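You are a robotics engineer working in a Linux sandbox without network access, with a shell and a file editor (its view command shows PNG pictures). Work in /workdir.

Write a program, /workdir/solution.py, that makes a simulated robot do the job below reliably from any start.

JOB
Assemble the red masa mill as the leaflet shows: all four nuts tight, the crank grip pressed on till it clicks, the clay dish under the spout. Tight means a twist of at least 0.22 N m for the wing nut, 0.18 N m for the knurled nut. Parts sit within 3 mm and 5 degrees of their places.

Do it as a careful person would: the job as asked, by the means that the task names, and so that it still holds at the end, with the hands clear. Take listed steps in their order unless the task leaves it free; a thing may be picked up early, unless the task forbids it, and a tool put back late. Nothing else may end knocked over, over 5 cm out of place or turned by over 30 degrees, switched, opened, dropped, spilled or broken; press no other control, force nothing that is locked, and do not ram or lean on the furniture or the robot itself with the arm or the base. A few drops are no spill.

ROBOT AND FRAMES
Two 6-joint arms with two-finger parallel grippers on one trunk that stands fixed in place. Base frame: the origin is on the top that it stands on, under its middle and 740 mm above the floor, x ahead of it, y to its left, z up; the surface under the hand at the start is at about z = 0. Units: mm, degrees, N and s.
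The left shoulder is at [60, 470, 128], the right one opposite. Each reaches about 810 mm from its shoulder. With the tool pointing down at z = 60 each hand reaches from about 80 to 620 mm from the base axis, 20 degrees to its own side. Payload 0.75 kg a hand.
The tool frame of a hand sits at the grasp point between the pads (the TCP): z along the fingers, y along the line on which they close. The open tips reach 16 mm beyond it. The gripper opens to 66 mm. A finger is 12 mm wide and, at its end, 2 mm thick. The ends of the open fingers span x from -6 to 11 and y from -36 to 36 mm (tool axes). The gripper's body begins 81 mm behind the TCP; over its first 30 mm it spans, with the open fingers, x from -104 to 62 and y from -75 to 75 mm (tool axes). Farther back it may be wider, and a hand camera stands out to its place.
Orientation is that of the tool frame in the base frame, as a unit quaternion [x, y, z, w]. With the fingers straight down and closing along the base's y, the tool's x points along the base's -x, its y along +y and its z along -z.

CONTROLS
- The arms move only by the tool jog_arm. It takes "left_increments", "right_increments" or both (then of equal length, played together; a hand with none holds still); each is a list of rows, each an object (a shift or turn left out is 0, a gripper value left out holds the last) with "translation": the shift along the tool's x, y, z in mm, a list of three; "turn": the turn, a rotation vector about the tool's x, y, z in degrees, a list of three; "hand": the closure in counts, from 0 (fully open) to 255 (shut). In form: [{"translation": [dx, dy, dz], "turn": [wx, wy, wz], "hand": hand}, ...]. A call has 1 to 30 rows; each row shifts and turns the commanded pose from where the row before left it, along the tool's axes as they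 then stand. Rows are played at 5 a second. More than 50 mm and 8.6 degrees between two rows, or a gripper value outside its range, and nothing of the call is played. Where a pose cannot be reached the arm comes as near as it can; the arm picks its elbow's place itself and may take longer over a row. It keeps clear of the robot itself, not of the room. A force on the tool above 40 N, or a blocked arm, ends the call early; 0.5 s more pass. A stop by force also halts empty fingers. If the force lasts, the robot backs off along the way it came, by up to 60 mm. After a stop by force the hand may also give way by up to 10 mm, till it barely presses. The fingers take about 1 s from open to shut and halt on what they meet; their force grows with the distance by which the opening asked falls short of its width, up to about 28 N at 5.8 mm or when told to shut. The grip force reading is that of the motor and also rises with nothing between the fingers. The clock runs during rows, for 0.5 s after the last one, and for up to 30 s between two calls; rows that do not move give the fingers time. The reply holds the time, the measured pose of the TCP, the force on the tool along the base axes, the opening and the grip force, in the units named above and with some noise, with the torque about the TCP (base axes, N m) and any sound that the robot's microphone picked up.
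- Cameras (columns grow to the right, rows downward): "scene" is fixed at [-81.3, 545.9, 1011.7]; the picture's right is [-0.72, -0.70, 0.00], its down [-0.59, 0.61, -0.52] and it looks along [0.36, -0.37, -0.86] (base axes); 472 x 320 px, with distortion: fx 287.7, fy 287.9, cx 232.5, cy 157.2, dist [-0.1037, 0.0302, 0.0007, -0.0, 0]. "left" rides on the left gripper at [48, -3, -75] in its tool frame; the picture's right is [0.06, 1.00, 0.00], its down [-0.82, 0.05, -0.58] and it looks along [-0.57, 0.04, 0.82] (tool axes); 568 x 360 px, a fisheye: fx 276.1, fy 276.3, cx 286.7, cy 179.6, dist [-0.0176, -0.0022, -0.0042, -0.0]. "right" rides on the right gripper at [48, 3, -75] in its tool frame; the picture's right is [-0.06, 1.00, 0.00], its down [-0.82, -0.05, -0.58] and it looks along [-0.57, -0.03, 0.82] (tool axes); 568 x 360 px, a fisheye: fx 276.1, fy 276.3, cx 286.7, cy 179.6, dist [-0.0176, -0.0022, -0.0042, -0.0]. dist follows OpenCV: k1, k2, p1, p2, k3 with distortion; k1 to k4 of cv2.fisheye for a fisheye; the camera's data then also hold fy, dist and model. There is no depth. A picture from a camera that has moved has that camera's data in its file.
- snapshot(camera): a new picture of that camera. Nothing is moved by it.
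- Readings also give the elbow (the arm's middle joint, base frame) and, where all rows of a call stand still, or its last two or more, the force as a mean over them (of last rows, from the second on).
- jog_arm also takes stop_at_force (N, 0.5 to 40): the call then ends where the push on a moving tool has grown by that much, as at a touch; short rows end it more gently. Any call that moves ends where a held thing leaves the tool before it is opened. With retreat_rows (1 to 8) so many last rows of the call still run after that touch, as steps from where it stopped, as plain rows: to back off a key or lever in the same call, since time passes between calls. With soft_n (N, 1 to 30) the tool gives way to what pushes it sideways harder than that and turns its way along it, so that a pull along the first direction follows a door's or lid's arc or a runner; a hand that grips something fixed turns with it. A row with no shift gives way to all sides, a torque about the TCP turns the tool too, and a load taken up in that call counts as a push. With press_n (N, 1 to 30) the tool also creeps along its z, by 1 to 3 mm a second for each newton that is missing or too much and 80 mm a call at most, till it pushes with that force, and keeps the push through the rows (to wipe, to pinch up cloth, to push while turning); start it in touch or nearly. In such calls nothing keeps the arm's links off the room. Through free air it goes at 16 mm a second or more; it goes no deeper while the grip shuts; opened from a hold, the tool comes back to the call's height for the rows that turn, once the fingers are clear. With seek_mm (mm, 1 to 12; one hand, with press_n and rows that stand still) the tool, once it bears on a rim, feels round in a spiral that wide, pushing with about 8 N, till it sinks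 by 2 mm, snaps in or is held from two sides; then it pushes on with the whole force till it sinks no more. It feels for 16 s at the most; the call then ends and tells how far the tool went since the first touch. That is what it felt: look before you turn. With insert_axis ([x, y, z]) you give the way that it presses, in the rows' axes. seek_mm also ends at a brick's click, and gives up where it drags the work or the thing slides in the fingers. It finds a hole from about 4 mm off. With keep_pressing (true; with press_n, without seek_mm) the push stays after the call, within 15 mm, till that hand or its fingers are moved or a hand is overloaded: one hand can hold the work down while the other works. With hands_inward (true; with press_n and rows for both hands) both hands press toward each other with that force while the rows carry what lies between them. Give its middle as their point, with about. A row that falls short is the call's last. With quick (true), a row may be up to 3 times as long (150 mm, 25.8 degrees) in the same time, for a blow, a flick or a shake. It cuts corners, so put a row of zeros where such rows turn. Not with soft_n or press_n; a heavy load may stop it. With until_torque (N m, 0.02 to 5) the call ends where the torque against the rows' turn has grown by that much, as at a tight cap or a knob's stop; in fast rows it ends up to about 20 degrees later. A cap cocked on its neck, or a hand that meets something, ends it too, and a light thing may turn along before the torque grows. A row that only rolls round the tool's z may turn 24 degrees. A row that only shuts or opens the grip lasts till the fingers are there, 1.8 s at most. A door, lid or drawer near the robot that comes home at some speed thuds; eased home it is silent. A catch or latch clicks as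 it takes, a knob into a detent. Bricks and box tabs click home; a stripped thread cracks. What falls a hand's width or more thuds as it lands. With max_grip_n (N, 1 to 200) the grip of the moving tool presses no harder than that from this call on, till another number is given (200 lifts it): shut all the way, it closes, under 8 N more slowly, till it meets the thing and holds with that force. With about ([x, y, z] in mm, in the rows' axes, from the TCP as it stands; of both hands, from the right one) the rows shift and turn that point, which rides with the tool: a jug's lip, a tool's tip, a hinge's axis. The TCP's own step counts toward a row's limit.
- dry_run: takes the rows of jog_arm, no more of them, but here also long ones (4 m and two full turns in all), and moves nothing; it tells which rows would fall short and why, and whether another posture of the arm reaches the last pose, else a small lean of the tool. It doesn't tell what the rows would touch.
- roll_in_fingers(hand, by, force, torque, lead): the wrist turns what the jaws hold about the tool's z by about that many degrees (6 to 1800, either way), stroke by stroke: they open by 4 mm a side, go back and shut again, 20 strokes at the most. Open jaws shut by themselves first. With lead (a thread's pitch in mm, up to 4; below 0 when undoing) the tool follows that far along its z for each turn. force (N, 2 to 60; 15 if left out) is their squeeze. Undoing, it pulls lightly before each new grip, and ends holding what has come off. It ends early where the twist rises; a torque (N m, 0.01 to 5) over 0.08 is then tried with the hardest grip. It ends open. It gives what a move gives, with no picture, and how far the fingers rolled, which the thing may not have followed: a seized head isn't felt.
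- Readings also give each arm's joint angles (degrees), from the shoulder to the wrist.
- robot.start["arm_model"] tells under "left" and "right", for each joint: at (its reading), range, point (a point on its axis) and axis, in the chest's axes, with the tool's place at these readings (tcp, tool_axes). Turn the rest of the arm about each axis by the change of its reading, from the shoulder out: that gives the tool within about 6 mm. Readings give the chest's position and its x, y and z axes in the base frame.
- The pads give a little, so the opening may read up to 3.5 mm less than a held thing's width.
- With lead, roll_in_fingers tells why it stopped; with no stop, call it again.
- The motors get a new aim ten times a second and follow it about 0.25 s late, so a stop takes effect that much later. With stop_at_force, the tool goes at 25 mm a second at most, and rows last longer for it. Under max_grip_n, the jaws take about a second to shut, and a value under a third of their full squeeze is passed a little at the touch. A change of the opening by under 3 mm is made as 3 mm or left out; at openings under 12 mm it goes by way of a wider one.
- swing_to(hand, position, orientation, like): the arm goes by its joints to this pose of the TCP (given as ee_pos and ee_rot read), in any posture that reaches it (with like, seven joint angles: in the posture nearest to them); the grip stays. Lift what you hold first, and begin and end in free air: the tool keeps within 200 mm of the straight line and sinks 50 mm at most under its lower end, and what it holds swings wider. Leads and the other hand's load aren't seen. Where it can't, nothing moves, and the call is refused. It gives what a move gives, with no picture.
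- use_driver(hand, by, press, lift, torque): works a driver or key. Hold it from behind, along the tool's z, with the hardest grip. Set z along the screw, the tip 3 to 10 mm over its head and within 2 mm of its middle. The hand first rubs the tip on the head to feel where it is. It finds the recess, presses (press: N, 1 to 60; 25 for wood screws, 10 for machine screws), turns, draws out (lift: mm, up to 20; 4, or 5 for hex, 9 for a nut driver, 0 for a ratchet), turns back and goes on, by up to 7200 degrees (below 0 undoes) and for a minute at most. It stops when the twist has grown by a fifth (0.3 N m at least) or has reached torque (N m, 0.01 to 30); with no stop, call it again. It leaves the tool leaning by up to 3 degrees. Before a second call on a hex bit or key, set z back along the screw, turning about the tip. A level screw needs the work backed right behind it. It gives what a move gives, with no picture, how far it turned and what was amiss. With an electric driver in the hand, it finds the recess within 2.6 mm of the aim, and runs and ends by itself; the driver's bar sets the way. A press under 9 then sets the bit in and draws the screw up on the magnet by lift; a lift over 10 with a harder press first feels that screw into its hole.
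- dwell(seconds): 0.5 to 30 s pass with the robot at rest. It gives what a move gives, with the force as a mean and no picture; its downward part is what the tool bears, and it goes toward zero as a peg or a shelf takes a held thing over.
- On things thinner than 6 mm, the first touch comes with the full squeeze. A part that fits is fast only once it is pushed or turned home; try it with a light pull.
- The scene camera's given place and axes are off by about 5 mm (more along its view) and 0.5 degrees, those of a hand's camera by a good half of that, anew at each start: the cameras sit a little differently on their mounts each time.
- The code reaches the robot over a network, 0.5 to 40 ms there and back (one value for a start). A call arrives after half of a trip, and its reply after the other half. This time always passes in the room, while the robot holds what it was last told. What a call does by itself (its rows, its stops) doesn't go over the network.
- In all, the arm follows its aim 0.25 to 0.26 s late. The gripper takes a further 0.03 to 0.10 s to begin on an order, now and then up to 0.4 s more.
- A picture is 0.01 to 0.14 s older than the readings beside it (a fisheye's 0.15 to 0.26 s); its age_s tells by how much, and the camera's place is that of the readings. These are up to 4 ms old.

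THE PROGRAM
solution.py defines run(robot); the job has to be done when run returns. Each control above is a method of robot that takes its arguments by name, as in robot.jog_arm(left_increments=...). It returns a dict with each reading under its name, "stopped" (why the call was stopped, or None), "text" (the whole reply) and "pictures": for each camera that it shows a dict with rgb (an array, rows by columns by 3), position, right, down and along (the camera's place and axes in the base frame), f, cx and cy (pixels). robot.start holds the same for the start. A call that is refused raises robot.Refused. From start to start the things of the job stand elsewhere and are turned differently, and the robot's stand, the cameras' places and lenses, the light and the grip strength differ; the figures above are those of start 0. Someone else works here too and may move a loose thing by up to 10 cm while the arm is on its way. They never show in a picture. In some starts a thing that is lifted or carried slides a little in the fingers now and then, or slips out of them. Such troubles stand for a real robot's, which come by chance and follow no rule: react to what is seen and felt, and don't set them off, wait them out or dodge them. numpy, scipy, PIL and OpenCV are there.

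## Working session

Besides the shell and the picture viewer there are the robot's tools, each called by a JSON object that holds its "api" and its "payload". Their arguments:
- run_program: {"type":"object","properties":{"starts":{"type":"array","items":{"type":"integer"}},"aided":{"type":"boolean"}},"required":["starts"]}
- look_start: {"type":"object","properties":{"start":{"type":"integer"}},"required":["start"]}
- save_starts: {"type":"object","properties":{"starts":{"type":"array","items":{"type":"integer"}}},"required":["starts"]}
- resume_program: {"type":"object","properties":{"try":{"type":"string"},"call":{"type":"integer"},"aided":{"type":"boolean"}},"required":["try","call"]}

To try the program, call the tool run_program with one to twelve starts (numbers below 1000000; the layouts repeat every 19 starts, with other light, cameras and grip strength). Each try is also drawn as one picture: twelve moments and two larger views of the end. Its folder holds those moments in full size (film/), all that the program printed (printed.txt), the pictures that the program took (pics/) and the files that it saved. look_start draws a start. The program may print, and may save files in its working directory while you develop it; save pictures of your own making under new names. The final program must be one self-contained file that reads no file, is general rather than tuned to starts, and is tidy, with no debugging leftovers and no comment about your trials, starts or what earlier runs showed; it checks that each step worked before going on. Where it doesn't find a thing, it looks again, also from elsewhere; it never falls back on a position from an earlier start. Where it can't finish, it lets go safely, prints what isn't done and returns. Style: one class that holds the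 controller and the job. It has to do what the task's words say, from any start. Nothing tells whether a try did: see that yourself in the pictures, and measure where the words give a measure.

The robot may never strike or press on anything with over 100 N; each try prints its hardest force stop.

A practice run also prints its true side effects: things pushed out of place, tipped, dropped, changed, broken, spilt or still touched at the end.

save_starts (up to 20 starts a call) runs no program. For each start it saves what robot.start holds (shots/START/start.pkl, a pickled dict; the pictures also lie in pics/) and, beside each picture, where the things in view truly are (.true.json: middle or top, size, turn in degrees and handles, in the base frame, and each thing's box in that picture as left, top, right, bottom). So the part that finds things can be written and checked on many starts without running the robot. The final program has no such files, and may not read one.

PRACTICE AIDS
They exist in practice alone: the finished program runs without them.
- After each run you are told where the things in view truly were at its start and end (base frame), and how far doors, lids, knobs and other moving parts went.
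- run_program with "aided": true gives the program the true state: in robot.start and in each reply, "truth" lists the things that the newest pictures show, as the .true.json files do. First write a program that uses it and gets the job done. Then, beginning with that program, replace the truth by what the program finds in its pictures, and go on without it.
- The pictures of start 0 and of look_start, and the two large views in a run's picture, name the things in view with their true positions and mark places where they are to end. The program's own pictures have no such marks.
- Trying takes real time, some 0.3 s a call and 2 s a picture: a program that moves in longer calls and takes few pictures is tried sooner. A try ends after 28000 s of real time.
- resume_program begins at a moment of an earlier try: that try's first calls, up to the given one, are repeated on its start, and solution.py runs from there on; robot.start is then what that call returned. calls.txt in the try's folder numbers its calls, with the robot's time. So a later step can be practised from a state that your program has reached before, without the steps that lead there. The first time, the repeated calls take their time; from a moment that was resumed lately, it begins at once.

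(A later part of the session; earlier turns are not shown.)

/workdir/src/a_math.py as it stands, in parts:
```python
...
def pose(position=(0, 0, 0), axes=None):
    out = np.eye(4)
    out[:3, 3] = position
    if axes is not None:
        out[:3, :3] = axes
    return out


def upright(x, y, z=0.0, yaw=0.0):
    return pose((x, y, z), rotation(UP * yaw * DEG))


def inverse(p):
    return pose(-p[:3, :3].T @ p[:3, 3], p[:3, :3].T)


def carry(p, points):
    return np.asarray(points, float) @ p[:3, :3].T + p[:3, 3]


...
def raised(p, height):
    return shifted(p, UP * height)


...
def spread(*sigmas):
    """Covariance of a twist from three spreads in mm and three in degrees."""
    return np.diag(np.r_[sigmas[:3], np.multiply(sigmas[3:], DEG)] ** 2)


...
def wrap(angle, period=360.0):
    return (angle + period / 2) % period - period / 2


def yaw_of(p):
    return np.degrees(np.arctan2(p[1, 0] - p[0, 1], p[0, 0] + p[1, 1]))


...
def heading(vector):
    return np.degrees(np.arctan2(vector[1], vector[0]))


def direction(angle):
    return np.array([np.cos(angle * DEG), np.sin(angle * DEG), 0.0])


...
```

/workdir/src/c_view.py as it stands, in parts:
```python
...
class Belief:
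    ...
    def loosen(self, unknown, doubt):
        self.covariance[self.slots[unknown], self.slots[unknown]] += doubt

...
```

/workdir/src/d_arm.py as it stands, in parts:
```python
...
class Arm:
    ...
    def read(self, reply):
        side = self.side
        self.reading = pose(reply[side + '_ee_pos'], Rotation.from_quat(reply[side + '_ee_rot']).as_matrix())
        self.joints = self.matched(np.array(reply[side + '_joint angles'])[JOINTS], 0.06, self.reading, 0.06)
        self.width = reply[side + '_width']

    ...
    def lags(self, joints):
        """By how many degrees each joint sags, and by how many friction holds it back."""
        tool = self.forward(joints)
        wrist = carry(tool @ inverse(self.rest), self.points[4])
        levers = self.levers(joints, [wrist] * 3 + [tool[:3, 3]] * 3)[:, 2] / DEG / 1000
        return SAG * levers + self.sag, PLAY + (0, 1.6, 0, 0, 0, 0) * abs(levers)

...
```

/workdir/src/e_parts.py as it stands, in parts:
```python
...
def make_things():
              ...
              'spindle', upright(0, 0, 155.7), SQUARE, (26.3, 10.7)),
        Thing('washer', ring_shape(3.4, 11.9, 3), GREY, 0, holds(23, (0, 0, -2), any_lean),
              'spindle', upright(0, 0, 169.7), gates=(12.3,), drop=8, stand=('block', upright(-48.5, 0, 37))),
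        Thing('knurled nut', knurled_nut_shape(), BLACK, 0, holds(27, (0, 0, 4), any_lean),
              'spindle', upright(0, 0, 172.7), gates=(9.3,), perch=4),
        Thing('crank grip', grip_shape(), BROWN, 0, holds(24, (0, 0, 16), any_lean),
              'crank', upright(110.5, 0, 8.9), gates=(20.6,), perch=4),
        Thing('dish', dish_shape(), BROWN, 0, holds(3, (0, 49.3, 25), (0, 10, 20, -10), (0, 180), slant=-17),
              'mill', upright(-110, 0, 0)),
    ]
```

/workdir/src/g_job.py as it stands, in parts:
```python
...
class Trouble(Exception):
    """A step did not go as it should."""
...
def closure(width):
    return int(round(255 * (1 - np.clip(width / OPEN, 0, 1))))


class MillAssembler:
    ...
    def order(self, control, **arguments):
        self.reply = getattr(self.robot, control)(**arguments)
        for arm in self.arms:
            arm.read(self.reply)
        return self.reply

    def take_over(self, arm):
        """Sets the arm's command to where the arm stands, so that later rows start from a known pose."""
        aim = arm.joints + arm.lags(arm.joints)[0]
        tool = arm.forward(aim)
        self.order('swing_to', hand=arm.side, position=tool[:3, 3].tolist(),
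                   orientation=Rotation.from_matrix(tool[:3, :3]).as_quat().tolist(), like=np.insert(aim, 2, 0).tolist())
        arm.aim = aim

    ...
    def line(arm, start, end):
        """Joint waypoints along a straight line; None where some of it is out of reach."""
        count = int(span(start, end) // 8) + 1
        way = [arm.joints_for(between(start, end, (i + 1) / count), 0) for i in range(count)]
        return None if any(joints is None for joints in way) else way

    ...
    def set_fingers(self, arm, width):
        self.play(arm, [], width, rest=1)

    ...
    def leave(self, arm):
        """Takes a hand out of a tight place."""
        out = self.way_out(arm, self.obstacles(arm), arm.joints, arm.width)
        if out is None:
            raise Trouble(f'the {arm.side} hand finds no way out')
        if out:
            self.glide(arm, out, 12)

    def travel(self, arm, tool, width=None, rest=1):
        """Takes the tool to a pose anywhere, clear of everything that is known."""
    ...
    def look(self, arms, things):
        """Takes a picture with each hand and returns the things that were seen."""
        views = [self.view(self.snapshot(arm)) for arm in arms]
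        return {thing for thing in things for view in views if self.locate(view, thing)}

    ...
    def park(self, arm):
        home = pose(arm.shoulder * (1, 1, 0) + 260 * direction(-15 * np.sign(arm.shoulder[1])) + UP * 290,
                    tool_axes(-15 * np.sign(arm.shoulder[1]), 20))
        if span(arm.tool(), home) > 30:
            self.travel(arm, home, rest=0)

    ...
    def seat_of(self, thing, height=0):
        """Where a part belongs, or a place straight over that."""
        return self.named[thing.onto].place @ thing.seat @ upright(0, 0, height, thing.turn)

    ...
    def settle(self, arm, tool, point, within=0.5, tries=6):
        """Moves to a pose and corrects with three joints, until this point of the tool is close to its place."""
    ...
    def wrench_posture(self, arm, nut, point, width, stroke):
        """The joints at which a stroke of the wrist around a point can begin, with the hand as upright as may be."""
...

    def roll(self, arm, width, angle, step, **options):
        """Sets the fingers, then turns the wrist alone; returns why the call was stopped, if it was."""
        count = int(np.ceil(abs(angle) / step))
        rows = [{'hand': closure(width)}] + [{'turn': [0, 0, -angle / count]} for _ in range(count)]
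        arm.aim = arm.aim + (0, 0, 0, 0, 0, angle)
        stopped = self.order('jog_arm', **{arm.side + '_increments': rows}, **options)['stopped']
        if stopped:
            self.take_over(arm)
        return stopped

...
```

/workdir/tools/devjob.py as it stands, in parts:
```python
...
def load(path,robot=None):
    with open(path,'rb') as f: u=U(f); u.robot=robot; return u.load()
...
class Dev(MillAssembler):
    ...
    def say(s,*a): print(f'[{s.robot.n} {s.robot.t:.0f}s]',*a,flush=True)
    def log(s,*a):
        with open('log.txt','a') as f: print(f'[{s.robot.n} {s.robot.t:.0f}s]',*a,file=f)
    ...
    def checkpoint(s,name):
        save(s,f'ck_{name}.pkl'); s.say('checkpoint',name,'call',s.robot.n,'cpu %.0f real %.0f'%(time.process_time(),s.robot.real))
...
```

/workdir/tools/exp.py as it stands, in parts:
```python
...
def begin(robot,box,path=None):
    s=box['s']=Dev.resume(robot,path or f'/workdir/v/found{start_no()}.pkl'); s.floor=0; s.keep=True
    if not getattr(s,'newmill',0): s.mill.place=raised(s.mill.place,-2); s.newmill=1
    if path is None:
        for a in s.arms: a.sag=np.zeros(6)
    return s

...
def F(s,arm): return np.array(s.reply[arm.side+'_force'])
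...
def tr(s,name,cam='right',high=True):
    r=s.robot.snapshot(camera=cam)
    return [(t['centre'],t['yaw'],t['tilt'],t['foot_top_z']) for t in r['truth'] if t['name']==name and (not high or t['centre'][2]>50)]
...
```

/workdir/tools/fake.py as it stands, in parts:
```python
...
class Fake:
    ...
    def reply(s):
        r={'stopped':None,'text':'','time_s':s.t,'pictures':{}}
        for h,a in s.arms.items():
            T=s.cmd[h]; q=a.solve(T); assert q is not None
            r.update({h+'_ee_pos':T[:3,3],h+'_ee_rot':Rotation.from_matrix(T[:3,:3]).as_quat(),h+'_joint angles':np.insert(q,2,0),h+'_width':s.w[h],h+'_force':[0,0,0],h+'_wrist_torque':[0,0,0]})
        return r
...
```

View /workdir/v/a.png

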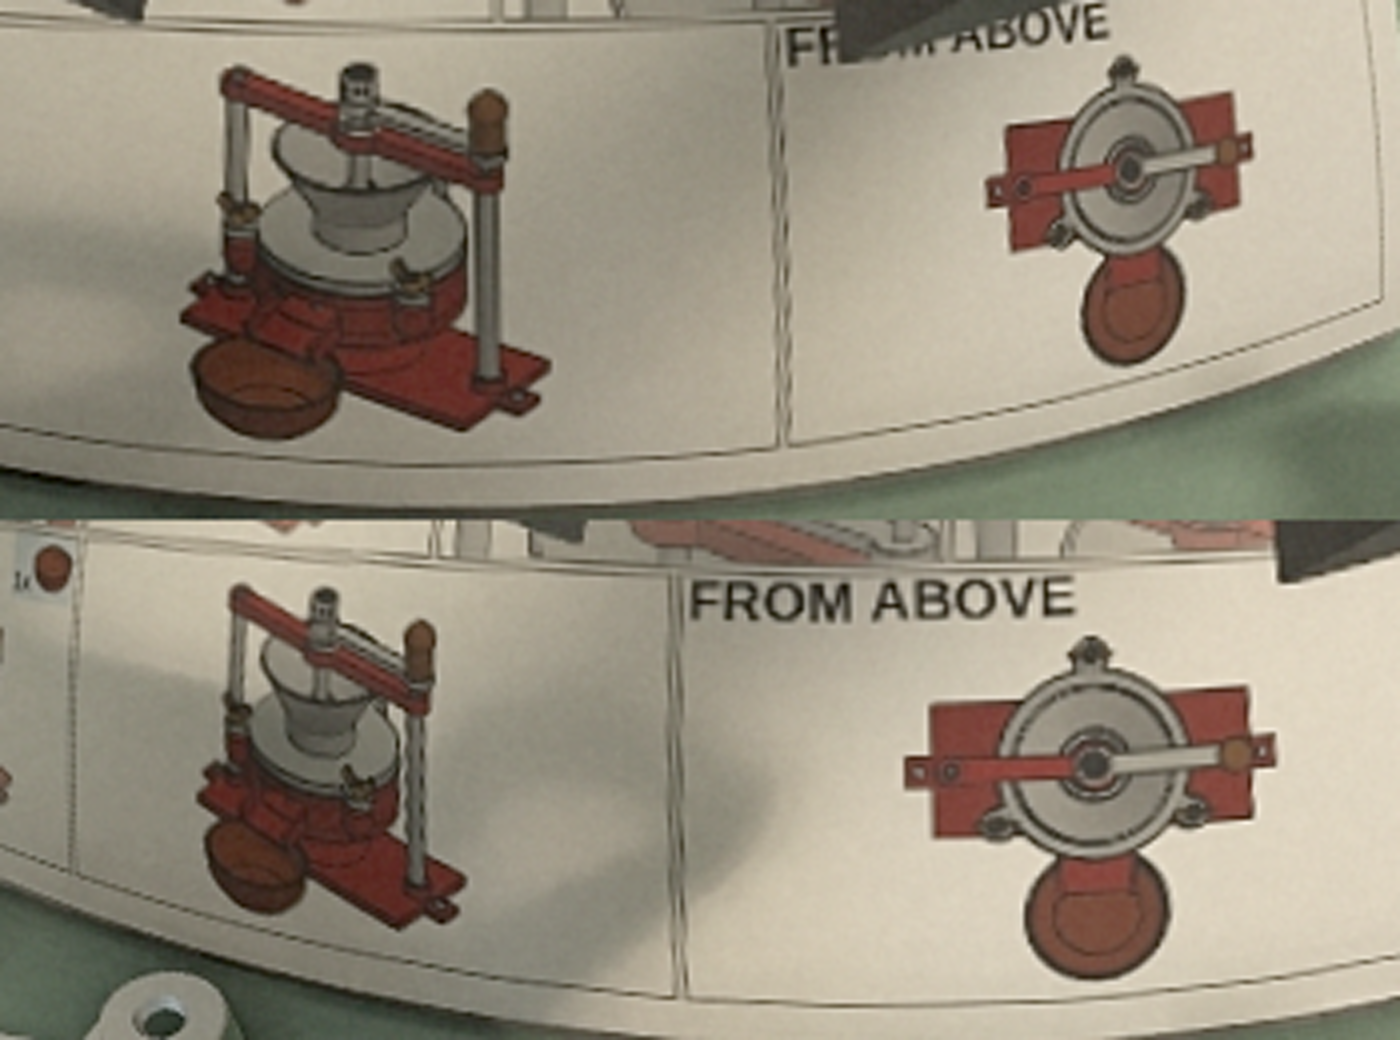

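```bash
cd /workdir; cat > v/rect.py <<'E'
import cv2,numpy as np,json
p=json.load(open('runs/003_start0/pics/030_left.json')); im=cv2.imread('runs/003_start0/pics/030_left.png')
K=np.array([[p['f'],0,p['cx']],[0,p['fy'],p['cy']],[0,0,1]]); D=np.array(p['dist'])
# picture coords in montage (4x, flipped, stacked): a occupies rows 130..260 after flip
def raw(x,y): return (170+349-((x+.5)/4-.5), 129-((y+.5)/4-.5-130))
pts={(51.4,121.7):(930,704),(51.4,-121.7):(1249,686),(-51.4,-121.7):(1253,816),(-51.4,121.7):(935,837),(86.3,0):(1089,655),(-43.15,74.7):(998,826),(-43.15,-74.7):(1189,812),(0,0):(1095,766),(0,108.3):(950,772)}
src=cv2.fisheye.undistortPoints(np.array([[raw(*v) for v in pts.values()]]),K,D)[0]; dst=np.array(list(pts))
H,_=cv2.findHomography(dst,src); print(cv2.perspectiveTransform(src[None],np.linalg.inv(H))[0]-dst)
s=3; X,Y=np.meshgrid(np.arange(110,-190,-1/s),np.arange(160,-160,-1/s),indexing='ij')
n=cv2.perspectiveTransform(np.dstack([X,Y]).reshape(1,-1,2),H); uv=cv2.fisheye.distortPoints(n,K,D).reshape(X.shape+(2,)).astype(np.float32)
o=cv2.remap(im,uv,None,cv2.INTER_CUBIC); o=(255*(o/255.)**0.7).astype(np.uint8)
for x in range(-180,101,10): cv2.line(o,(0,(110-x)*s),(12,(110-x)*s),(0,0,0)); cv2.putText(o,str(x),(14,(110-x)*s+4),0,0.4,(0,0,0))
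cv2.circle(o,(160*s,(110+115)*s),55*s,(255,255,0))
cv2.imwrite('v/a.png',o)
E
python3 v/rect.py
```

```text
[[ 1.4689564  -0.0859443 ]
 [ 0.55651163 -0.50266212]
 [ 0.11601544 -1.20510822]
 [ 0.10893414  0.15847921]
 [-1.28717065  0.6072696 ]
 [-0.79108962 -0.77168223]
 [ 0.41831568  2.41010225]
 [-0.51503927 -0.88745059]
 [-0.07418782  0.28071397]]
```

View /workdir/v/a.png

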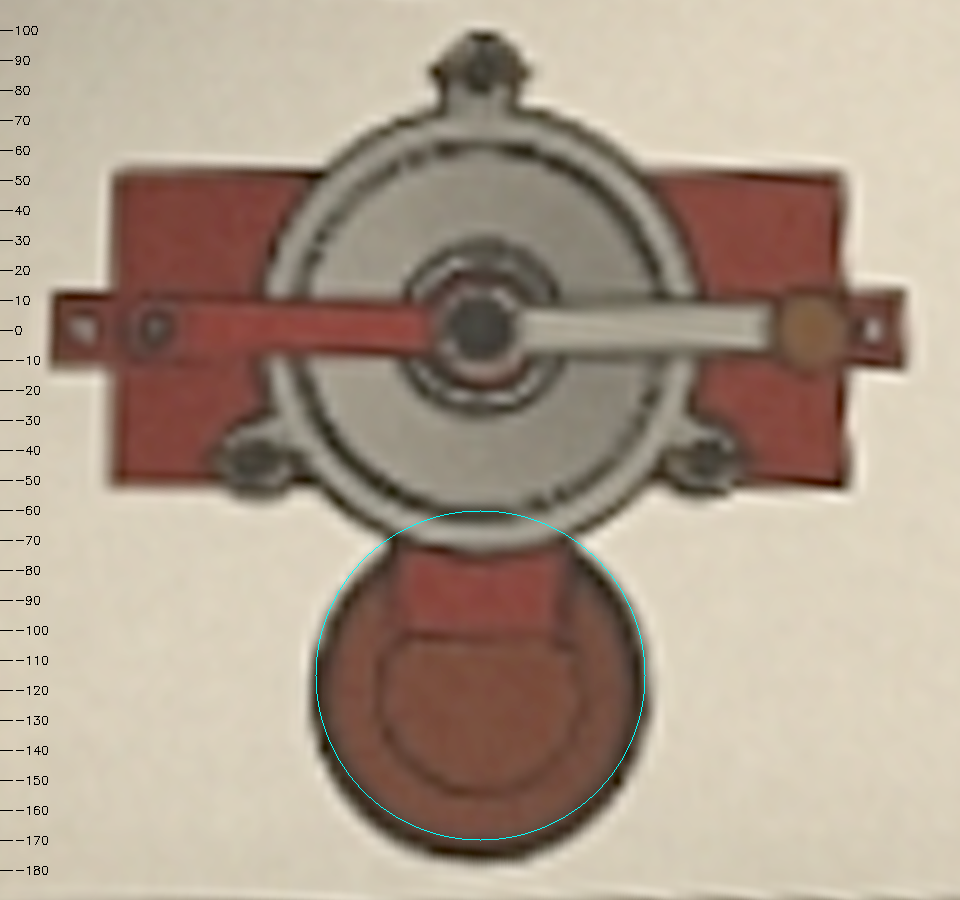

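```bash
cd /workdir; cat runs/03[0-5]_start4/log.txt | grep -v "fit \|lower\|swing_to None" | cut -c1-330 | sed 's/^\[[0-9]* [0-9]*s\]//' | sort | uniq -c | sort -rn | head -20; cat runs/035_start4/printed.txt | cut -c1-220; tail -30 runs/034_start4/printed.txt | cut -c1-200
```

```text
      1  jog_arm stopped in row 9 (left hand): the force on the tool passed its limit at 40 N (the readings are from after the stop); the commanded pose is now the measured one {'left hand out of reach, approached as far as the arm can': 'row 9 (row 9: joint 6 at its end (1 is at the shoulder); short by 1.0 mm and 22.0 degrees)
      1  jog_arm stopped in row 9 (left hand): the force on the tool passed its limit at 40 N (the readings are from after the stop); the commanded pose is now the measured one {"left joints allow a turn about the tool's z of": [180.0, -160.0], 'stops so far': '5, the hardest at 60 N'} left joints allow a turn about the tool's 
      1  jog_arm stopped in row 5 (left hand): the force on the tool passed its limit at 55 N (the readings are from after the stop); the commanded pose is now the measured one {"left joints allow a turn about the tool's z of": [180.0, -160.0], 'stops so far': '1, the hardest at 55 N'} left joints allow a turn about the tool's 
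      1  jog_arm stopped in row 4 (left hand): the held thing left the tool; the commanded pose is now the measured one {"left joints allow a turn about the tool's z of": [280.0, -70.0]} left joints allow a turn about the tool's z of: [280.0, -70.0]|stopped in row 4 (left hand): the held thing left the tool; the commanded pose 
      1  jog_arm stopped in row 4 (left hand): the held thing left the tool; the commanded pose is now the measured one {"left joints allow a turn about the tool's z of": [100.0, -240.0]} left joints allow a turn about the tool's z of: [100.0, -240.0]|stopped in row 4 (left hand): the held thing left the tool; the commanded pose
      1  jog_arm stopped in row 11 (left hand): the torque grew by the amount asked; the commanded pose is now the measured one {"left joints allow a turn about the tool's z of": [10.0, -330.0]} left joints allow a turn about the tool's z of: [10.0, -330.0]|stopped in row 11 (left hand): the torque grew by the amount asked; the
      1  jog_arm stopped in row 10 (left hand): the held thing left the tool; the commanded pose is now the measured one {"left joints allow a turn about the tool's z of": [30.0, -310.0]} left joints allow a turn about the tool's z of: [30.0, -310.0]|stopped in row 10 (left hand): the held thing left the tool; the commanded po
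      1  jog_arm stopped in row 10 (left hand): the force on the tool passed its limit at 60 N (the readings are from after the stop); the commanded pose is now the measured one {'left hand out of reach, approached as far as the arm can': 'row 9 (row 9: joint 6 at its end (1 is at the shoulder); short by 1.0 mm and 14.0 degrees
      1  jog_arm stopped in row 10 (left hand): the force on the tool passed its limit at 54 N (the readings are from after the stop); the commanded pose is now the measured one {'left hand out of reach, approached as far as the arm can': 'row 9 (row 9: joint 6 at its end (1 is at the shoulder); short by 1.0 mm and 17.0 degrees
      1  jog_arm stopped in row 10 (left hand): the force on the tool passed its limit at 48 N (the readings are from after the stop); the commanded pose is now the measured one {"left joints allow a turn about the tool's z of": [180.0, -160.0], 'stops so far': '11, the hardest at 60 N'} left joints allow a turn about the tool'
      1  jog_arm stopped in row 10 (left hand): the force on the tool passed its limit at 47 N (the readings are from after the stop); the commanded pose is now the measured one {"left joints allow a turn about the tool's z of": [180.0, -160.0], 'stops so far': '3, the hardest at 60 N'} left joints allow a turn about the tool's
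      1  jog_arm stopped in row 10 (left hand): the force on the tool passed its limit at 46 N (the readings are from after the stop); the commanded pose is now the measured one {'left hand out of reach, approached as far as the arm can': 'row 9 (row 9: joint 6 at its end (1 is at the shoulder); short by 1.0 mm and 18.0 degrees
      1  jog_arm stopped in row 10 (left hand): the force on the tool passed its limit at 46 N (the readings are from after the stop); the commanded pose is now the measured one {"left joints allow a turn about the tool's z of": [180.0, -160.0], 'stops so far': '9, the hardest at 60 N'} left joints allow a turn about the tool's
      1  jog_arm stopped in row 10 (left hand): the force on the tool passed its limit at 44 N (the readings are from after the stop); the commanded pose is now the measured one {'left hand out of reach, approached as far as the arm can': 'row 9 (row 9: joint 6 at its end (1 is at the shoulder); short by 1.0 mm and 17.0 degrees
      1  jog_arm stopped in row 10 (left hand): the force on the tool passed its limit at 40 N (the readings are from after the stop); the commanded pose is now the measured one {'left hand out of reach, approached as far as the arm can': 'row 9 (row 9: joint 6 at its end (1 is at the shoulder); short by 1.0 mm and 15.0 degrees
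      1  jog_arm stopped in row 10 (left hand): the force on the tool passed its limit at 40 N (the readings are from after the stop); the commanded pose is now the measured one {"left joints allow a turn about the tool's z of": [190.0, -160.0], 'stops so far': '7, the hardest at 60 N'} left joints allow a turn about the tool's
      1  jog_arm stopped in row 1 (left hand): the held thing left the tool; the commanded pose is now the measured one {"left joints allow a turn about the tool's z of": [130.0, -210.0]} left joints allow a turn about the tool's z of: [130.0, -210.0]|stopped in row 1 (left hand): the held thing left the tool; the commanded pos
      1  held 13.3 [ 0.4  0.1  0.9 -0.5  1.8 -0.6]
      1  held 12.6 [ 0.6 -0.2 -0.2  1.2  0.9 -3.5]
      1  held 12.6 [ 0.3 -0.  -1.8 -0.2 -0.1 -8.2]
[0 468s] wing nut [ 226. -109.] r 11.8 45@161 -> 45@75 drop 0.0 
[77 562s]  gate 12 moves 57 [-0.3 -0.5  5.4  0.2 -0.   0.1]
[78 563s]  down 4 [-0.3 -0.4  5.5  0.1 -0.1  0.1] [3.1, 3.3, 0.0]
[82 566s]  inspect True [-0.5 -1.8  4.6 -0.  -0.2  0.5] [([482.0, 90.0], [110.0, 129.0], -104.0, 0)]
[82 566s] checkpoint nut0 call 82 cpu 5 real 114
[89 584s] -12@-106 [ 36.41  42.26  45.24  15.57  87.17 169.91]
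[92 587s] fwd [(-101.0, 110.0)] [-3.3  2.4 -1.8] T -0.02 w 19.2 q6 105.2 lag -0.1
[92 587s] stopped in row 4 (left hand): the held thing left the tool; the commanded pose is now the measured one
[93 588s] checkpoint run0 call 93 cpu 9 real 132
[93 588s] wing nut [185. -24.] l 5.0 -10@145 -> -10@75 drop 0.0 
[97 601s]  FIND wing nut
[99 604s]  found [177.8  41.4  -0.1] yaw 121.2 tilt 0.0
[99 604s] wing nut [178.  41.] l 4.9 -10@136 -> -10@75 drop 0.0 
[117 630s]  gate 12 moves 4 [ 1.   0.7  6.8  0.1 -0.3 -0. ]
[118 631s]  down 4 [ 1.   0.6  6.8 -0.1 -0.2 -0.1] [0.5, 0.5, 14.6]
[122 633s]  inspect True [0.4 0.5 6.8 0.3 0.4 1.4] [([351.0, 165.0], [110.0, 129.0], -119.0, 0)]
[122 633s] checkpoint nut1 call 122 cpu 15 real 185
[127 650s] 20@-15 [ 51.1    3.42 107.85 -11.14  52.31  70.  ]
[129 652s] fwd [(8.0, 109.0), (-101.0, 110.0)] [0.3 1.7 1.1] T 0.00 w 16.4 q6 -144.2 lag -0.8
[132 658s] fwd [(-170.0, 109.0), (-101.0, 110.0)] [0.8 1.7 1.4] T 0.03 w 17.5 q6 -144.4 lag -0.6
[152 717s] fwd [(14.0, 104.0), (-101.0, 110.0)] [-0.6  1.3 -0.8] T -0.03 w 18.2 q6 -142.6 lag 0.4
[152 717s] stopped in row 10 (left hand): the held thing left the tool; the commanded pose is now the measured one
[153 718s] checkpoint run1 call 153 cpu 20 real 286
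[153 718s] wing nut [129. -30.] l 7.7 30@161 -> 30@-30 drop 0.0 
[218 796s]  gate 12 moves 45 [-0.5 -1.3  5.8  0.1 -0.4 -0.3]
[219 797s]  down 4 [-0.6 -1.2  5.8  0.1  0.2 -0. ] [-4.6, 6.1, 0.4]
[223 799s]  inspect True [ 0.2 -1.1  6.  -0.1 -0.1 -3.2] [([351.0, 15.0], [110.0, 129.0], 132.0, 0)]
[223 799s] checkpoint nut2 call 223 cpu 23 real 403
Traceback (most recent call last):
  File "solution.py", line 12, in run
    T=s.straddle(arm,th,11.5,220); s.say(describe(T),L.joints)
  File "/workdir/src/g_job.py", line 805, in straddle
    tool = arm.tool(self.wrench_posture(arm, nut, self.seat_of(nut, height)[:3, 3], 42, stroke))
                    ~~~~~~~~~~~~~~~~~~~^^^^^^^^^^^^^^^^^^^^^^^^^^^^^^^^^^^^^^^^^^^^^^^^^^^^^^^^
  File "/workdir/src/g_job.py", line 786, in wrench_posture
    raise Trouble(f'there is no room to turn the {nut.name}')
<run_path>.Trouble: there is no room to turn the wing nut
{'name': 'upper plate', 'centre': [389.0, 79.0, 109.0], 'size': [174.0, 173.0, 30.0], 'yaw': 150.0, 'tilt': 0, 'foot_top_z': [94.0, 124.0]}
{'name': 'wing nut', 'centre': [351.0, 165.0, 119.0], 'size': [34.0, 14.0, 19.0], 'yaw': -133.0, 'tilt': 0, 'foot_top_z': [110.0, 129.0]}
{'name': 'wing nut', 'centre': [130.0, -29.0, 10.0], 'size': [34.0, 14.0, 19.0], 'yaw': -34.0, 'tilt': 0, 'foot_top_z': [0.0, 19.0]}
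{'name': 'wing nut', 'centre': [226.0, -111.0, 10.0], 'size': [34.0, 14.0, 19.0], 'yaw': -18.0, 'tilt': 0, 'foot_top_z': [0.0, 19.0]}
{'name': 'leaflet', 'centre': [644.0, 350.0, 133.0], 'size': [420.0, 193.0, 265.0], 'yaw': -90.0, 'tilt': 0, 'foot_top_z': [0.0, 265.0]}
```

```bash
cd /workdir; python3 - <<'E'
s=open('src/g_job.py').read()
i=s.index("    def roll(self, arm, width, angle")
s=s[:i]+'''    def roll(self, arm, width, end, step, **options):
        """Sets the fingers, then turns the wrist alone to an angle; returns why the call was stopped, or ''."""
        angle = end - arm.aim[5]
        count = int(abs(angle) // step) + 1
        rows = [{'hand': closure(width)}] + [{'turn': [0, 0, -angle / count]} for _ in range(count)]
        arm.aim = np.r_[arm.aim[:5], end]
        stopped = self.order('jog_arm', **{arm.side + '_increments': rows}, **options)['stopped']
        if stopped:
            self.take_over(arm)
        return stopped or ''

    def twist(self, arm):
        """The torque with which the hand turns clockwise about its own axis."""
        return np.dot(self.reply[arm.side + '_wrist_torque'], -arm.tool()[:3, 2])

    def stroke(self, arm, width, end, step, torque):
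        """Turns the wrist clockwise to an angle; True if it comes to rest against this torque before."""
        for _ in range(6):
            stopped = self.roll(arm, width, end, step, until_torque=0.6 * torque)
            while 'torque' in stopped and arm.aim[5] > end + 4 and self.twist(arm) < torque:
                self.roll(arm, width, arm.aim[5] - 4, 4.1)
            if self.twist(arm) >= torque:
                return True
            if arm.aim[5] <= end + 4:
                return False
        raise Trouble(f'the {arm.side} wrist does not get round')

    def turn_wing_nut(self, nut, strokes, step):
        """Drives a wing nut by half turns, with the half-open fingers as pins; True once it is tight."""
        arm, point = self.left, self.seat_of(nut, 11.5)[:3, 3]
        self.park(self.right)
        posture = self.wrench_posture(arm, nut, point, 42, 220)
        first, last = posture[5], posture[5] - 215
        tool = arm.tool(posture)
        self.travel(arm, tool @ pose((0, 0, -26)), 42, rest=2)
        self.belief.loosen((arm, 'bias'), spread(0.3, 0.3, 0.3, 0.05, 0.05, 0.05))
        self.look([arm], [self.mill])
        self.settle(arm, tool, (0, 0, 12), 0.8, 10)
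        for _ in range(strokes):
            wings = heading(inverse(tool)[:3, :3] @ nut.place[:3, 0])
            self.roll(arm, 42, first - max(wrap(wings - 80, 180) + 80, 0), 24)
            tight = self.stroke(arm, 18, last, step, 0.45)
            nut.place = upright(*nut.place[:3, 3], heading(arm.tool()[:3, :3] @ direction(-45 if tight else -30)))
            if tight:
                break
        self.roll(arm, 18, arm.aim[5] + 25, 24)
        self.set_fingers(arm, 42)
        self.leave(arm)
        return tight

    def tighten_wing_nuts(self):
        """Runs all three nuts most of the way down, so that the plate stays level, and then goes round twice."""
        nuts = [thing for thing in self.things if thing.name == 'wing nut']
        for nut in nuts:
            self.turn_wing_nut(nut, 11, 24)
            nut.place = raised(nut.place, -nut.perch)
        for nut in nuts + nuts:
            if not self.turn_wing_nut(nut, 8, 10):
                raise Trouble('a wing nut does not get tight')
'''
open('src/g_job.py','w').write(s)
s=open('src/e_parts.py').read()
s=s.replace("upright(-110, 0, 0)","upright(-120, 0, 0)")
open('src/e_parts.py','w').write(s)
E
cat > solution.py <<'E'
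exec(open('/workdir/tools/exp.py').read(),globals())
@guard
def run(robot,box):
    s=begin(robot,box,'/workdir/runs/035_start4/ck_nut2.pkl')
    L,R=s.arms; arm=L
    nuts=[t for t in s.things if t.name=='wing nut']
    s.take_over(L)
    for n,yaw in zip(nuts,(-101,14,132)): n.place=upright(*n.place[:3,3],yaw)
    roll=s.roll
    def r(arm,w,end,step,**k):
        x=roll(arm,w,end,step,**k); s.log('roll',w,round(end),x[:70],'q6 %.1f lag %.1f T %.2f w %.1f'%(arm.joints[5],(arm.aim-arm.joints)[5],s.twist(arm),arm.width),F(s,arm)); return x
    s.roll=r
    def st(n,t): s.say(t,'belief yaw %.0f'%yaw_of(n.place),[x for x in tr(s,'wing nut','left') if np.linalg.norm(n.place[:2,3]-x[0][:2])<30],[(x[2],x[3]) for x in tr(s,'upper plate','left')])
    for n in (nuts[0],nuts[2]):
        st(n,s.turn_wing_nut(n,11,24))
    for n in nuts: n.place=upright(*s.seat_of(n)[:3,3],yaw_of(n.place))
    del s.roll; s.checkpoint('rundown'); s.roll=r
    for n in nuts+nuts:
        st(n,s.turn_wing_nut(n,8,10))
    del s.roll; s.checkpoint('tight')
E
```

```text
(no output)
```

{"api": "resume_program", "payload": {"try": "035_start4", "call": 525, "aided": true}}

```text
start 4: the program ran to its end; ended at 1322 s after 247 calls; force stops 0; side effects: none; picture: runs/037_start4/film.png
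truly, at the start (base frame, mm): bronze bush middle [342.0, -54.0, 11.0], turned -79.0 degrees; mill spindle middle [166.0, -300.0, 98.0], turned -64.0 degrees; masa wiper middle [247.0, 170.0, 9.0], turned -13.0 degrees; grinding plate middle [284.0, 328.0, 12.0], turned -93.0 degrees; corn hopper middle [456.0, 579.0, 35.0], turned -81.0 degrees; feed worm middle [304.0, -121.0, 17.0], turned -96.0 degrees; ring gasket middle [243.0, 505.0, 16.0], turned -89.0 degrees; upper plate middle [452.0, 352.0, 15.0], turned -90.0 degrees; bearing bridge middle [616.0, -201.0, 7.0], turned -98.0 degrees; nylon bush middle [363.0, -104.0, 12.0], turned -92.0 degrees; mill crank middle [490.0, -90.0, 15.0], turned -96.0 degrees; crank washer middle [144.0, -256.0, 39.0], turned -64.0 degrees; clay dish middle [340.0, -288.0, 19.0], turned -94.0 degrees; wing nut middle [187.0, -24.0, 10.0], turned -51.0 degrees; wing nut middle [130.0, -29.0, 10.0], turned -34.0 degrees; wing nut middle [226.0, -111.0, 10.0], turned -18.0 degrees
truly, at the end (base frame, mm): mill spindle middle [395.0, 90.0, 140.0], turned 120.0 degrees; grinding plate middle [395.0, 90.0, 93.0], turned -147.0 degrees; corn hopper middle [456.0, 579.0, 35.0], turned -81.0 degrees; feed worm middle [395.0, 90.0, 122.0], turned -61.0 degrees; upper plate middle [388.0, 79.0, 109.0], turned 150.0 degrees; bearing bridge middle [616.0, -201.0, 7.0], turned -98.0 degrees; nylon bush middle [363.0, -104.0, 12.0], turned -92.0 degrees; mill crank middle [490.0, -90.0, 15.0], turned -96.0 degrees; crank washer middle [144.0, -254.0, 39.0], turned -64.0 degrees; clay dish middle [340.0, -288.0, 19.0], turned -94.0 degrees; wing nut middle [351.0, 165.0, 113.0], turned -175.0 degrees; wing nut middle [351.0, 15.0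, 113.0], turned 92.0 degrees; wing nut middle [482.0, 90.0, 113.0], turned -144.0 degrees; knurled nut middle [226.0, 73.0, 9.0], turned -86.0 degrees; crank grip middle [302.0, 1.0, 21.0], turned -106.0 degrees; spindle block middle [156.0, -279.0, 19.0], turned -64.0 degrees
[39 893s] False belief yaw 108 [([482.0, 90.0, 116.0], 34.0, 0, [106.0, 125.0])] [(0, [94.0, 124.0])]
[69 977s] False belief yaw -16 [([351.0, 15.0, 114.0], -7.0, 0, [105.0, 124.0])] [(0, [94.0, 124.0])]
[69 977s] checkpoint rundown call 69 cpu 16 real 176
[96 1066s] False belief yaw 75 [([482.0, 90.0, 114.0], 18.0, 0, [104.0, 123.0])] [(0, [94.0, 124.0])]
[168 1190s] False belief yaw -14 [([351.0, 165.0, 113.0], -171.0, 0, [104.0, 123.0])] [(0, [94.0, 125.0])]
[188 1230s] True belief yaw 97 [([351.0, 15.0, 113.0], 104.0, 0, [104.0, 123.0])] [(0, [94.0, 124.0])]
[215 1274s] True belief yaw -150 [([482.0, 90.0, 113.0], -144.0, 0, [104.0, 123.0])] [(0, [94.0, 124.0])]
[228 1297s] True belief yaw -179 [([351.0, 165.0, 113.0], -175.0, 0, [104.0, 123.0])] [(0, [94.0, 124.0])]
[247 1322s] True belief yaw 92 [([351.0, 15.0, 113.0], 92.0, 0, [104.0, 123.0])] [(0, [94.0, 124.0])]
[247 1322s] checkpoint tight call 247 cpu 46 real 509
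```

```bash
cd /workdir; grep "roll" runs/037_start4/log.txt | sed 's/stopped in row/row/; s/(left hand)://' | cut -c1-140 | awk 'NR<=12 || (NR>50 && NR<130)'
```

```text
[9 821s] roll 42 116  q6 117.1 lag -0.6 T 0.00 w 41.6 [ 0.9 -0.8 -1.1]
[11 825s] roll 18 -65 row 7  the held thing left the tool; the comman q6 -2.3 lag 0.0 T 0.00 w 17.1 [-4.1  2.5 -1.5]
[12 826s] roll 18 -65  q6 -64.3 lag -0.7 T 0.03 w 17.1 [ 3.4 -4.4  4. ]
[13 829s] roll 42 147  q6 145.7 lag 0.9 T 0.01 w 42.3 [ 4.  -3.1  1.6]
[14 832s] roll 18 -65  q6 -64.3 lag -0.7 T 0.02 w 18.2 [-0.8 -1.4  1.6]
[15 835s] roll 42 147  q6 145.9 lag 0.7 T 0.03 w 42.3 [-2.8  2.5 -0.3]
[16 838s] roll 18 -65  q6 -64.1 lag -0.9 T 0.05 w 18.2 [-3.9  0.  -0.5]
[17 841s] roll 42 147  q6 146.4 lag 0.4 T 0.00 w 42.0 [-1.8  1.  -0.8]
[19 845s] roll 18 -65 row 8  the held thing left the tool; the comman q6 -5.5 lag 0.1 T -0.02 w 18.5 [ 0.2 -1.5  0.6]
[20 847s] roll 18 -65  q6 -64.6 lag -0.4 T 0.01 w 18.5 [-3.9  1.5 -1. ]
[21 850s] roll 42 146  q6 145.6 lag 0.6 T -0.02 w 41.6 [ 1.9 -2.   0.1]
[22 852s] roll 18 -65  q6 -64.1 lag -0.9 T 0.03 w 17.5 [-1.9  0.4  0. ]
[77 1003s] roll 18 -95  q6 -94.3 lag -0.7 T 0.02 w 18.9 [-2.7  2.4 -2.1]
[78 1006s] roll 42 116  q6 115.6 lag 0.3 T 0.01 w 41.6 [-0.2 -0.4 -0.9]
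[80 1013s] roll 18 -95 row 23  the held thing left the tool; the comma q6 -94.8 lag -0.0 T -0.00 w 17.8 [ 2.7 -1.5  0.6]
[81 1016s] roll 42 115  q6 114.3 lag 0.9 T -0.03 w 42.0 [ 4.  -4.3  1.7]
[82 1021s] roll 18 -95  q6 -94.5 lag -0.5 T 0.06 w 18.2 [-0.5  0.4 -1.1]
[83 1024s] roll 42 115  q6 114.7 lag 0.7 T -0.01 w 42.3 [ 2.9 -2.   1. ]
[84 1030s] roll 18 -95  q6 -94.2 lag -0.8 T 0.02 w 18.5 [ 2.8 -2.   2.2]
[85 1033s] roll 42 116  q6 115.1 lag 0.6 T 0.06 w 42.3 [-2.1  0.9 -0.5]
[86 1038s] roll 18 -95  q6 -94.6 lag -0.4 T 0.02 w 18.5 [ 1.7 -0.4  0.3]
[87 1041s] roll 42 115  q6 114.7 lag 0.7 T -0.00 w 41.6 [ 2.9 -2.8  1.4]
[88 1046s] roll 18 -95  q6 -94.6 lag -0.4 T -0.00 w 19.2 [-1.5  0.5  1.4]
[89 1049s] roll 42 115  q6 113.9 lag 0.8 T -0.02 w 41.6 [-2.3  1.7 -1.7]
[90 1055s] roll 18 -95  q6 -94.7 lag -0.3 T -0.03 w 18.5 [-0.6  0.5 -1.8]
[91 1058s] roll 42 115  q6 113.9 lag 0.9 T -0.02 w 41.6 [ 2.3 -1.9  2.4]
[92 1063s] roll 18 -95  q6 -94.8 lag -0.2 T -0.01 w 18.5 [-3.3  2.1 -1. ]
[93 1064s] roll 18 -70  q6 -70.5 lag 0.5 T -0.02 w 18.2 [ 0.5 -3.1  6.7]
[104 1085s] roll 42 -107  q6 -106.9 lag -0.4 T 0.00 w 42.3 [-0.9  0.3 -1.7]
[105 1088s] roll 18 -165  q6 -164.8 lag -0.2 T -0.00 w 18.5 [-1.1  1.9 -1.2]
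[106 1090s] roll 42 44  q6 42.9 lag 1.2 T -0.03 w 41.3 [-0.3  0.  -1.8]
[108 1097s] roll 18 -165 row 22  the torque grew by the amount asked; th q6 -151.7 lag -0.2 T 0.05 w 18.2 [ 0.3 -0.2 -0.3]
[109 1098s] roll 18 -156  q6 -154.7 lag -1.2 T 0.27 w 19.2 [-3.   3.8 -0.1]
[110 1099s] roll 18 -160  q6 -158.4 lag -1.5 T 0.33 w 19.6 [-2.4  2.4  1.5]
[111 1100s] roll 18 -164  q6 -162.1 lag -1.8 T 0.43 w 19.9 [-1.8  1.5 -0.4]
[112 1103s] roll 42 47  q6 46.4 lag 0.8 T -0.02 w 41.6 [ 0.1  0.5 -0.3]
[114 1106s] roll 18 -165 row 8  the torque grew by the amount asked; the q6 -7.6 lag -0.0 T 0.02 w 21.0 [-1.4  2.2  0.7]
[116 1108s] roll 18 -12 row 2  the held thing left the tool; the comman q6 -11.2 lag 0.3 T 0.03 w 18.5 [-0.8 -0.1  0.5]
[117 1109s] roll 18 -15  q6 -14.4 lag -0.6 T 0.03 w 18.5 [-0.8  1.5 -1.5]
[118 1110s] roll 18 -19  q6 -18.4 lag -0.5 T 0.07 w 18.5 [-1.6  4.  -1.9]
[119 1112s] roll 18 -23  q6 -23.0 lag 0.1 T 0.00 w 18.5 [-2.2  1.3 -2.2]
[120 1113s] roll 18 -27  q6 -26.4 lag -0.6 T 0.02 w 18.9 [-0.9  1.5 -1.6]
[121 1114s] roll 18 -31  q6 -30.6 lag -0.3 T 0.05 w 18.9 [ 0.8  1.5 -1.1]
[122 1114s] roll 18 -35  q6 -34.5 lag -0.5 T 0.05 w 18.9 [-0.2  2.4 -1.5]
[123 1115s] roll 18 -39  q6 -38.5 lag -0.5 T 0.05 w 18.5 [-0.6  2.  -1.8]
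[124 1116s] roll 18 -43  q6 -42.6 lag -0.3 T 0.02 w 18.5 [ 0.2  1.  -0.8]
[125 1118s] roll 18 -47  q6 -47.6 lag 0.6 T -0.17 w 15.7 [-1.9  3.8 -1. ]
[126 1119s] roll 18 -51  q6 -50.8 lag -0.1 T 0.02 w 18.5 [-1.4 -0.5  0.4]
[127 1120s] roll 18 -55  q6 -54.5 lag -0.5 T 0.03 w 18.2 [-3.6  2.1 -0.5]
[128 1121s] roll 18 -59  q6 -59.0 lag 0.1 T -0.05 w 18.5 [-2.3  0.   0.6]
[129 1122s] roll 18 -63  q6 -62.7 lag -0.2 T 0.02 w 18.5 [-2.   1.2  0.8]
[130 1123s] roll 18 -67  q6 -66.7 lag -0.2 T -0.01 w 18.5 [-1.1 -0.3 -0.1]
[131 1124s] roll 18 -71  q6 -71.1 lag 0.2 T -0.02 w 18.5 [ 0.  -0.7  0.8]
[132 1125s] roll 18 -75  q6 -74.8 lag -0.2 T -0.01 w 18.5 [ 0.3 -0.2 -0.4]
[133 1126s] roll 18 -79  q6 -78.6 lag -0.3 T 0.00 w 18.5 [-0.2  0.1 -0.5]
[134 1127s] roll 18 -83  q6 -82.5 lag -0.5 T -0.00 w 18.5 [ 1.1 -2.2  0.5]
[135 1128s] roll 18 -87  q6 -86.3 lag -0.7 T 0.02 w 18.5 [-0.9 -0.1 -1.2]
[136 1129s] roll 18 -91  q6 -90.2 lag -0.7 T 0.04 w 18.5 [ 0.   1.7 -1.4]
[137 1130s] roll 18 -95  q6 -94.2 lag -0.8 T 0.03 w 18.5 [1.  0.5 0.1]
[138 1131s] roll 18 -99  q6 -98.9 lag -0.1 T 0.01 w 18.5 [0.7 0.  0. ]
[139 1132s] roll 18 -103  q6 -102.5 lag -0.4 T 0.03 w 18.5 [ 1.3 -1.3  0.8]
[140 1133s] roll 18 -107  q6 -106.4 lag -0.6 T 0.01 w 18.5 [-0.3 -0.2  0.4]
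[141 1134s] roll 18 -111  q6 -110.3 lag -0.6 T 0.03 w 18.5 [-0.4  1.7 -1.7]
[142 1135s] roll 18 -115  q6 -114.4 lag -0.6 T 0.00 w 18.5 [ 0.5 -1.   1.2]
[143 1136s] roll 18 -119  q6 -118.4 lag -0.6 T -0.00 w 18.5 [0.8 0.1 0. ]
[144 1137s] roll 18 -123  q6 -122.4 lag -0.6 T 0.00 w 18.5 [-0.1  0.4 -1. ]
[145 1138s] roll 18 -127  q6 -126.9 lag -0.1 T -0.02 w 18.5 [-0.8  1.5 -1.4]
[146 1139s] roll 18 -131  q6 -130.4 lag -0.5 T 0.05 w 18.5 [-0.1  0.5 -0.9]
[147 1140s] roll 18 -135  q6 -134.5 lag -0.5 T 0.01 w 18.5 [ 0.6 -1.5  1.1]
[148 1141s] roll 18 -139  q6 -138.6 lag -0.3 T -0.00 w 18.5 [ 0.8 -0.9  0.3]
[149 1142s] roll 18 -143  q6 -142.3 lag -0.7 T -0.02 w 18.5 [ 1.7 -1.   1.3]
[150 1143s] roll 18 -147  q6 -146.4 lag -0.6 T 0.02 w 18.5 [ 0.5 -0.6 -0.6]
[151 1144s] roll 18 -151  q6 -150.5 lag -0.5 T 0.06 w 18.5 [-1.4 -0.2  0.2]
[152 1145s] roll 18 -155  q6 -154.2 lag -0.7 T 0.02 w 18.5 [-1.9  1.6  0.7]
[153 1146s] roll 18 -159  q6 -158.7 lag -0.3 T -0.01 w 18.5 [-1.5 -2.2  1.7]
[154 1146s] roll 18 -163  q6 -162.7 lag -0.2 T 0.01 w 18.5 [ 0.2 -0.6  0.5]
[155 1149s] roll 42 46  q6 44.6 lag 1.1 T -0.02 w 41.6 [-0.2 -0.6 -0.2]
[156 1155s] roll 18 -165  q6 -164.4 lag -0.6 T -0.01 w 18.5 [ 0.1 -2.4  2. ]
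[157 1158s] roll 42 44  q6 43.0 lag 1.0 T 0.02 w 42.3 [0.3 0.6 0.2]
[158 1163s] roll 18 -165  q6 -164.6 lag -0.4 T 0.02 w 18.2 [-0.6  0.   1.1]
[159 1166s] roll 42 44  q6 42.9 lag 0.9 T 0.02 w 42.3 [ 0.2 -1.6  0.8]
[160 1171s] roll 18 -165  q6 -164.5 lag -0.5 T 0.01 w 18.2 [-1.3  0.4  0.7]
[161 1174s] roll 42 44  q6 43.6 lag 0.4 T 0.01 w 42.3 [-0.6  0.6 -0.2]
[162 1179s] roll 18 -165  q6 -164.4 lag -0.6 T -0.03 w 18.2 [-0.6 -0.3  1. ]
[163 1182s] roll 42 44  q6 43.3 lag 0.7 T 0.02 w 42.3 [-0.1  0.1  0.3]
[164 1188s] roll 18 -165  q6 -164.5 lag -0.5 T 0.02 w 18.2 [ 0.  -0.3  1.2]
[165 1189s] roll 18 -140  q6 -140.6 lag 0.6 T 0.02 w 18.2 [-0.7  0.6 -1.1]
[176 1209s] roll 42 49  q6 48.8 lag -0.1 T -0.02 w 42.3 [-0.2 -1.9 -0.2]
[177 1215s] roll 18 -165  q6 -164.3 lag -0.7 T 0.11 w 16.8 [-0.7  1.8  0.9]
[178 1218s] roll 42 44  q6 43.5 lag 0.6 T 0.00 w 42.0 [-0.9  2.  -0.7]
[180 1223s] roll 18 -165 row 12  the torque grew by the amount asked; th q6 -48.6 lag -0.0 T 0.04 w 18.5 [-0.6 -1.2  0.7]
```

```bash
cd /workdir; python3 - <<'E'
s=open('src/g_job.py').read()
s=s.replace('''    def take_over(self, arm):
        """Sets the arm's command to where the arm stands, so that later rows start from a known pose."""
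        aim = arm.joints + arm.lags(arm.joints)[0]
''','''    def take_over(self, arm, aim=None):
        """Sets the arm's command, by default to where the arm stands, so that later rows start from a known pose."""
        aim = arm.joints + arm.lags(arm.joints)[0] if aim is None else aim
''')
s=s.replace('''        if stopped:
            self.take_over(arm)
        return stopped or \'\'''','''        if stopped:
            self.take_over(arm, np.r_[arm.aim[:5], arm.joints[5]])
        return stopped or \'\'''')
open('src/g_job.py','w').write(s)
E
cat > solution.py <<'E'
exec(open('/workdir/tools/exp.py').read(),globals())
@guard
def run(robot,box):
    s=begin(robot,box,'/workdir/runs/035_start4/ck_nut2.pkl')
    L,R=s.arms; arm=L
    nuts=[t for t in s.things if t.name=='wing nut']
    s.take_over(L)
    for n,yaw in zip(nuts,(-101,14,132)): n.place=upright(*n.place[:3,3],yaw)
    roll=s.roll
    def r(arm,w,end,step,**k):
        x=roll(arm,w,end,step,**k); f=F(s,arm); T=s.twist(arm); tr_=[x for x in tr(s,'wing nut','left') if np.linalg.norm(cur.place[:2,3]-x[0][:2])<30]
        phi=tr_ and wrap(heading(inverse(arm.tool())[:3,:3]@direction(tr_[0][1])),180).round()
        s.log('roll',w,round(end),x[25:50],'q6 %.1f lag %.1f T %.2f w %.1f'%(arm.joints[5],(arm.aim-arm.joints)[5],T,arm.width),f,carry(inverse(s.seat_of(cur))@arm.tool(),(0,0,12)).round(1),'yaw',tr_ and tr_[0][1],'phi',phi); return x
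    s.roll=r
    def st(n,t): s.say(t,'belief yaw %.0f'%yaw_of(n.place),[x for x in tr(s,'wing nut','left') if np.linalg.norm(n.place[:2,3]-x[0][:2])<30],[(x[2],x[3]) for x in tr(s,'upper plate','left')])
    for cur in (nuts[0],nuts[2]):
        st(cur,s.turn_wing_nut(cur,11,24))
    for n in nuts: n.place=upright(*s.seat_of(n)[:3,3],yaw_of(n.place))
    del s.roll; s.checkpoint('rundown'); s.roll=r
    for cur in nuts:
        st(cur,s.turn_wing_nut(cur,5,10))
    del s.roll; s.checkpoint('tight')
E
```

```text
(no output)
```

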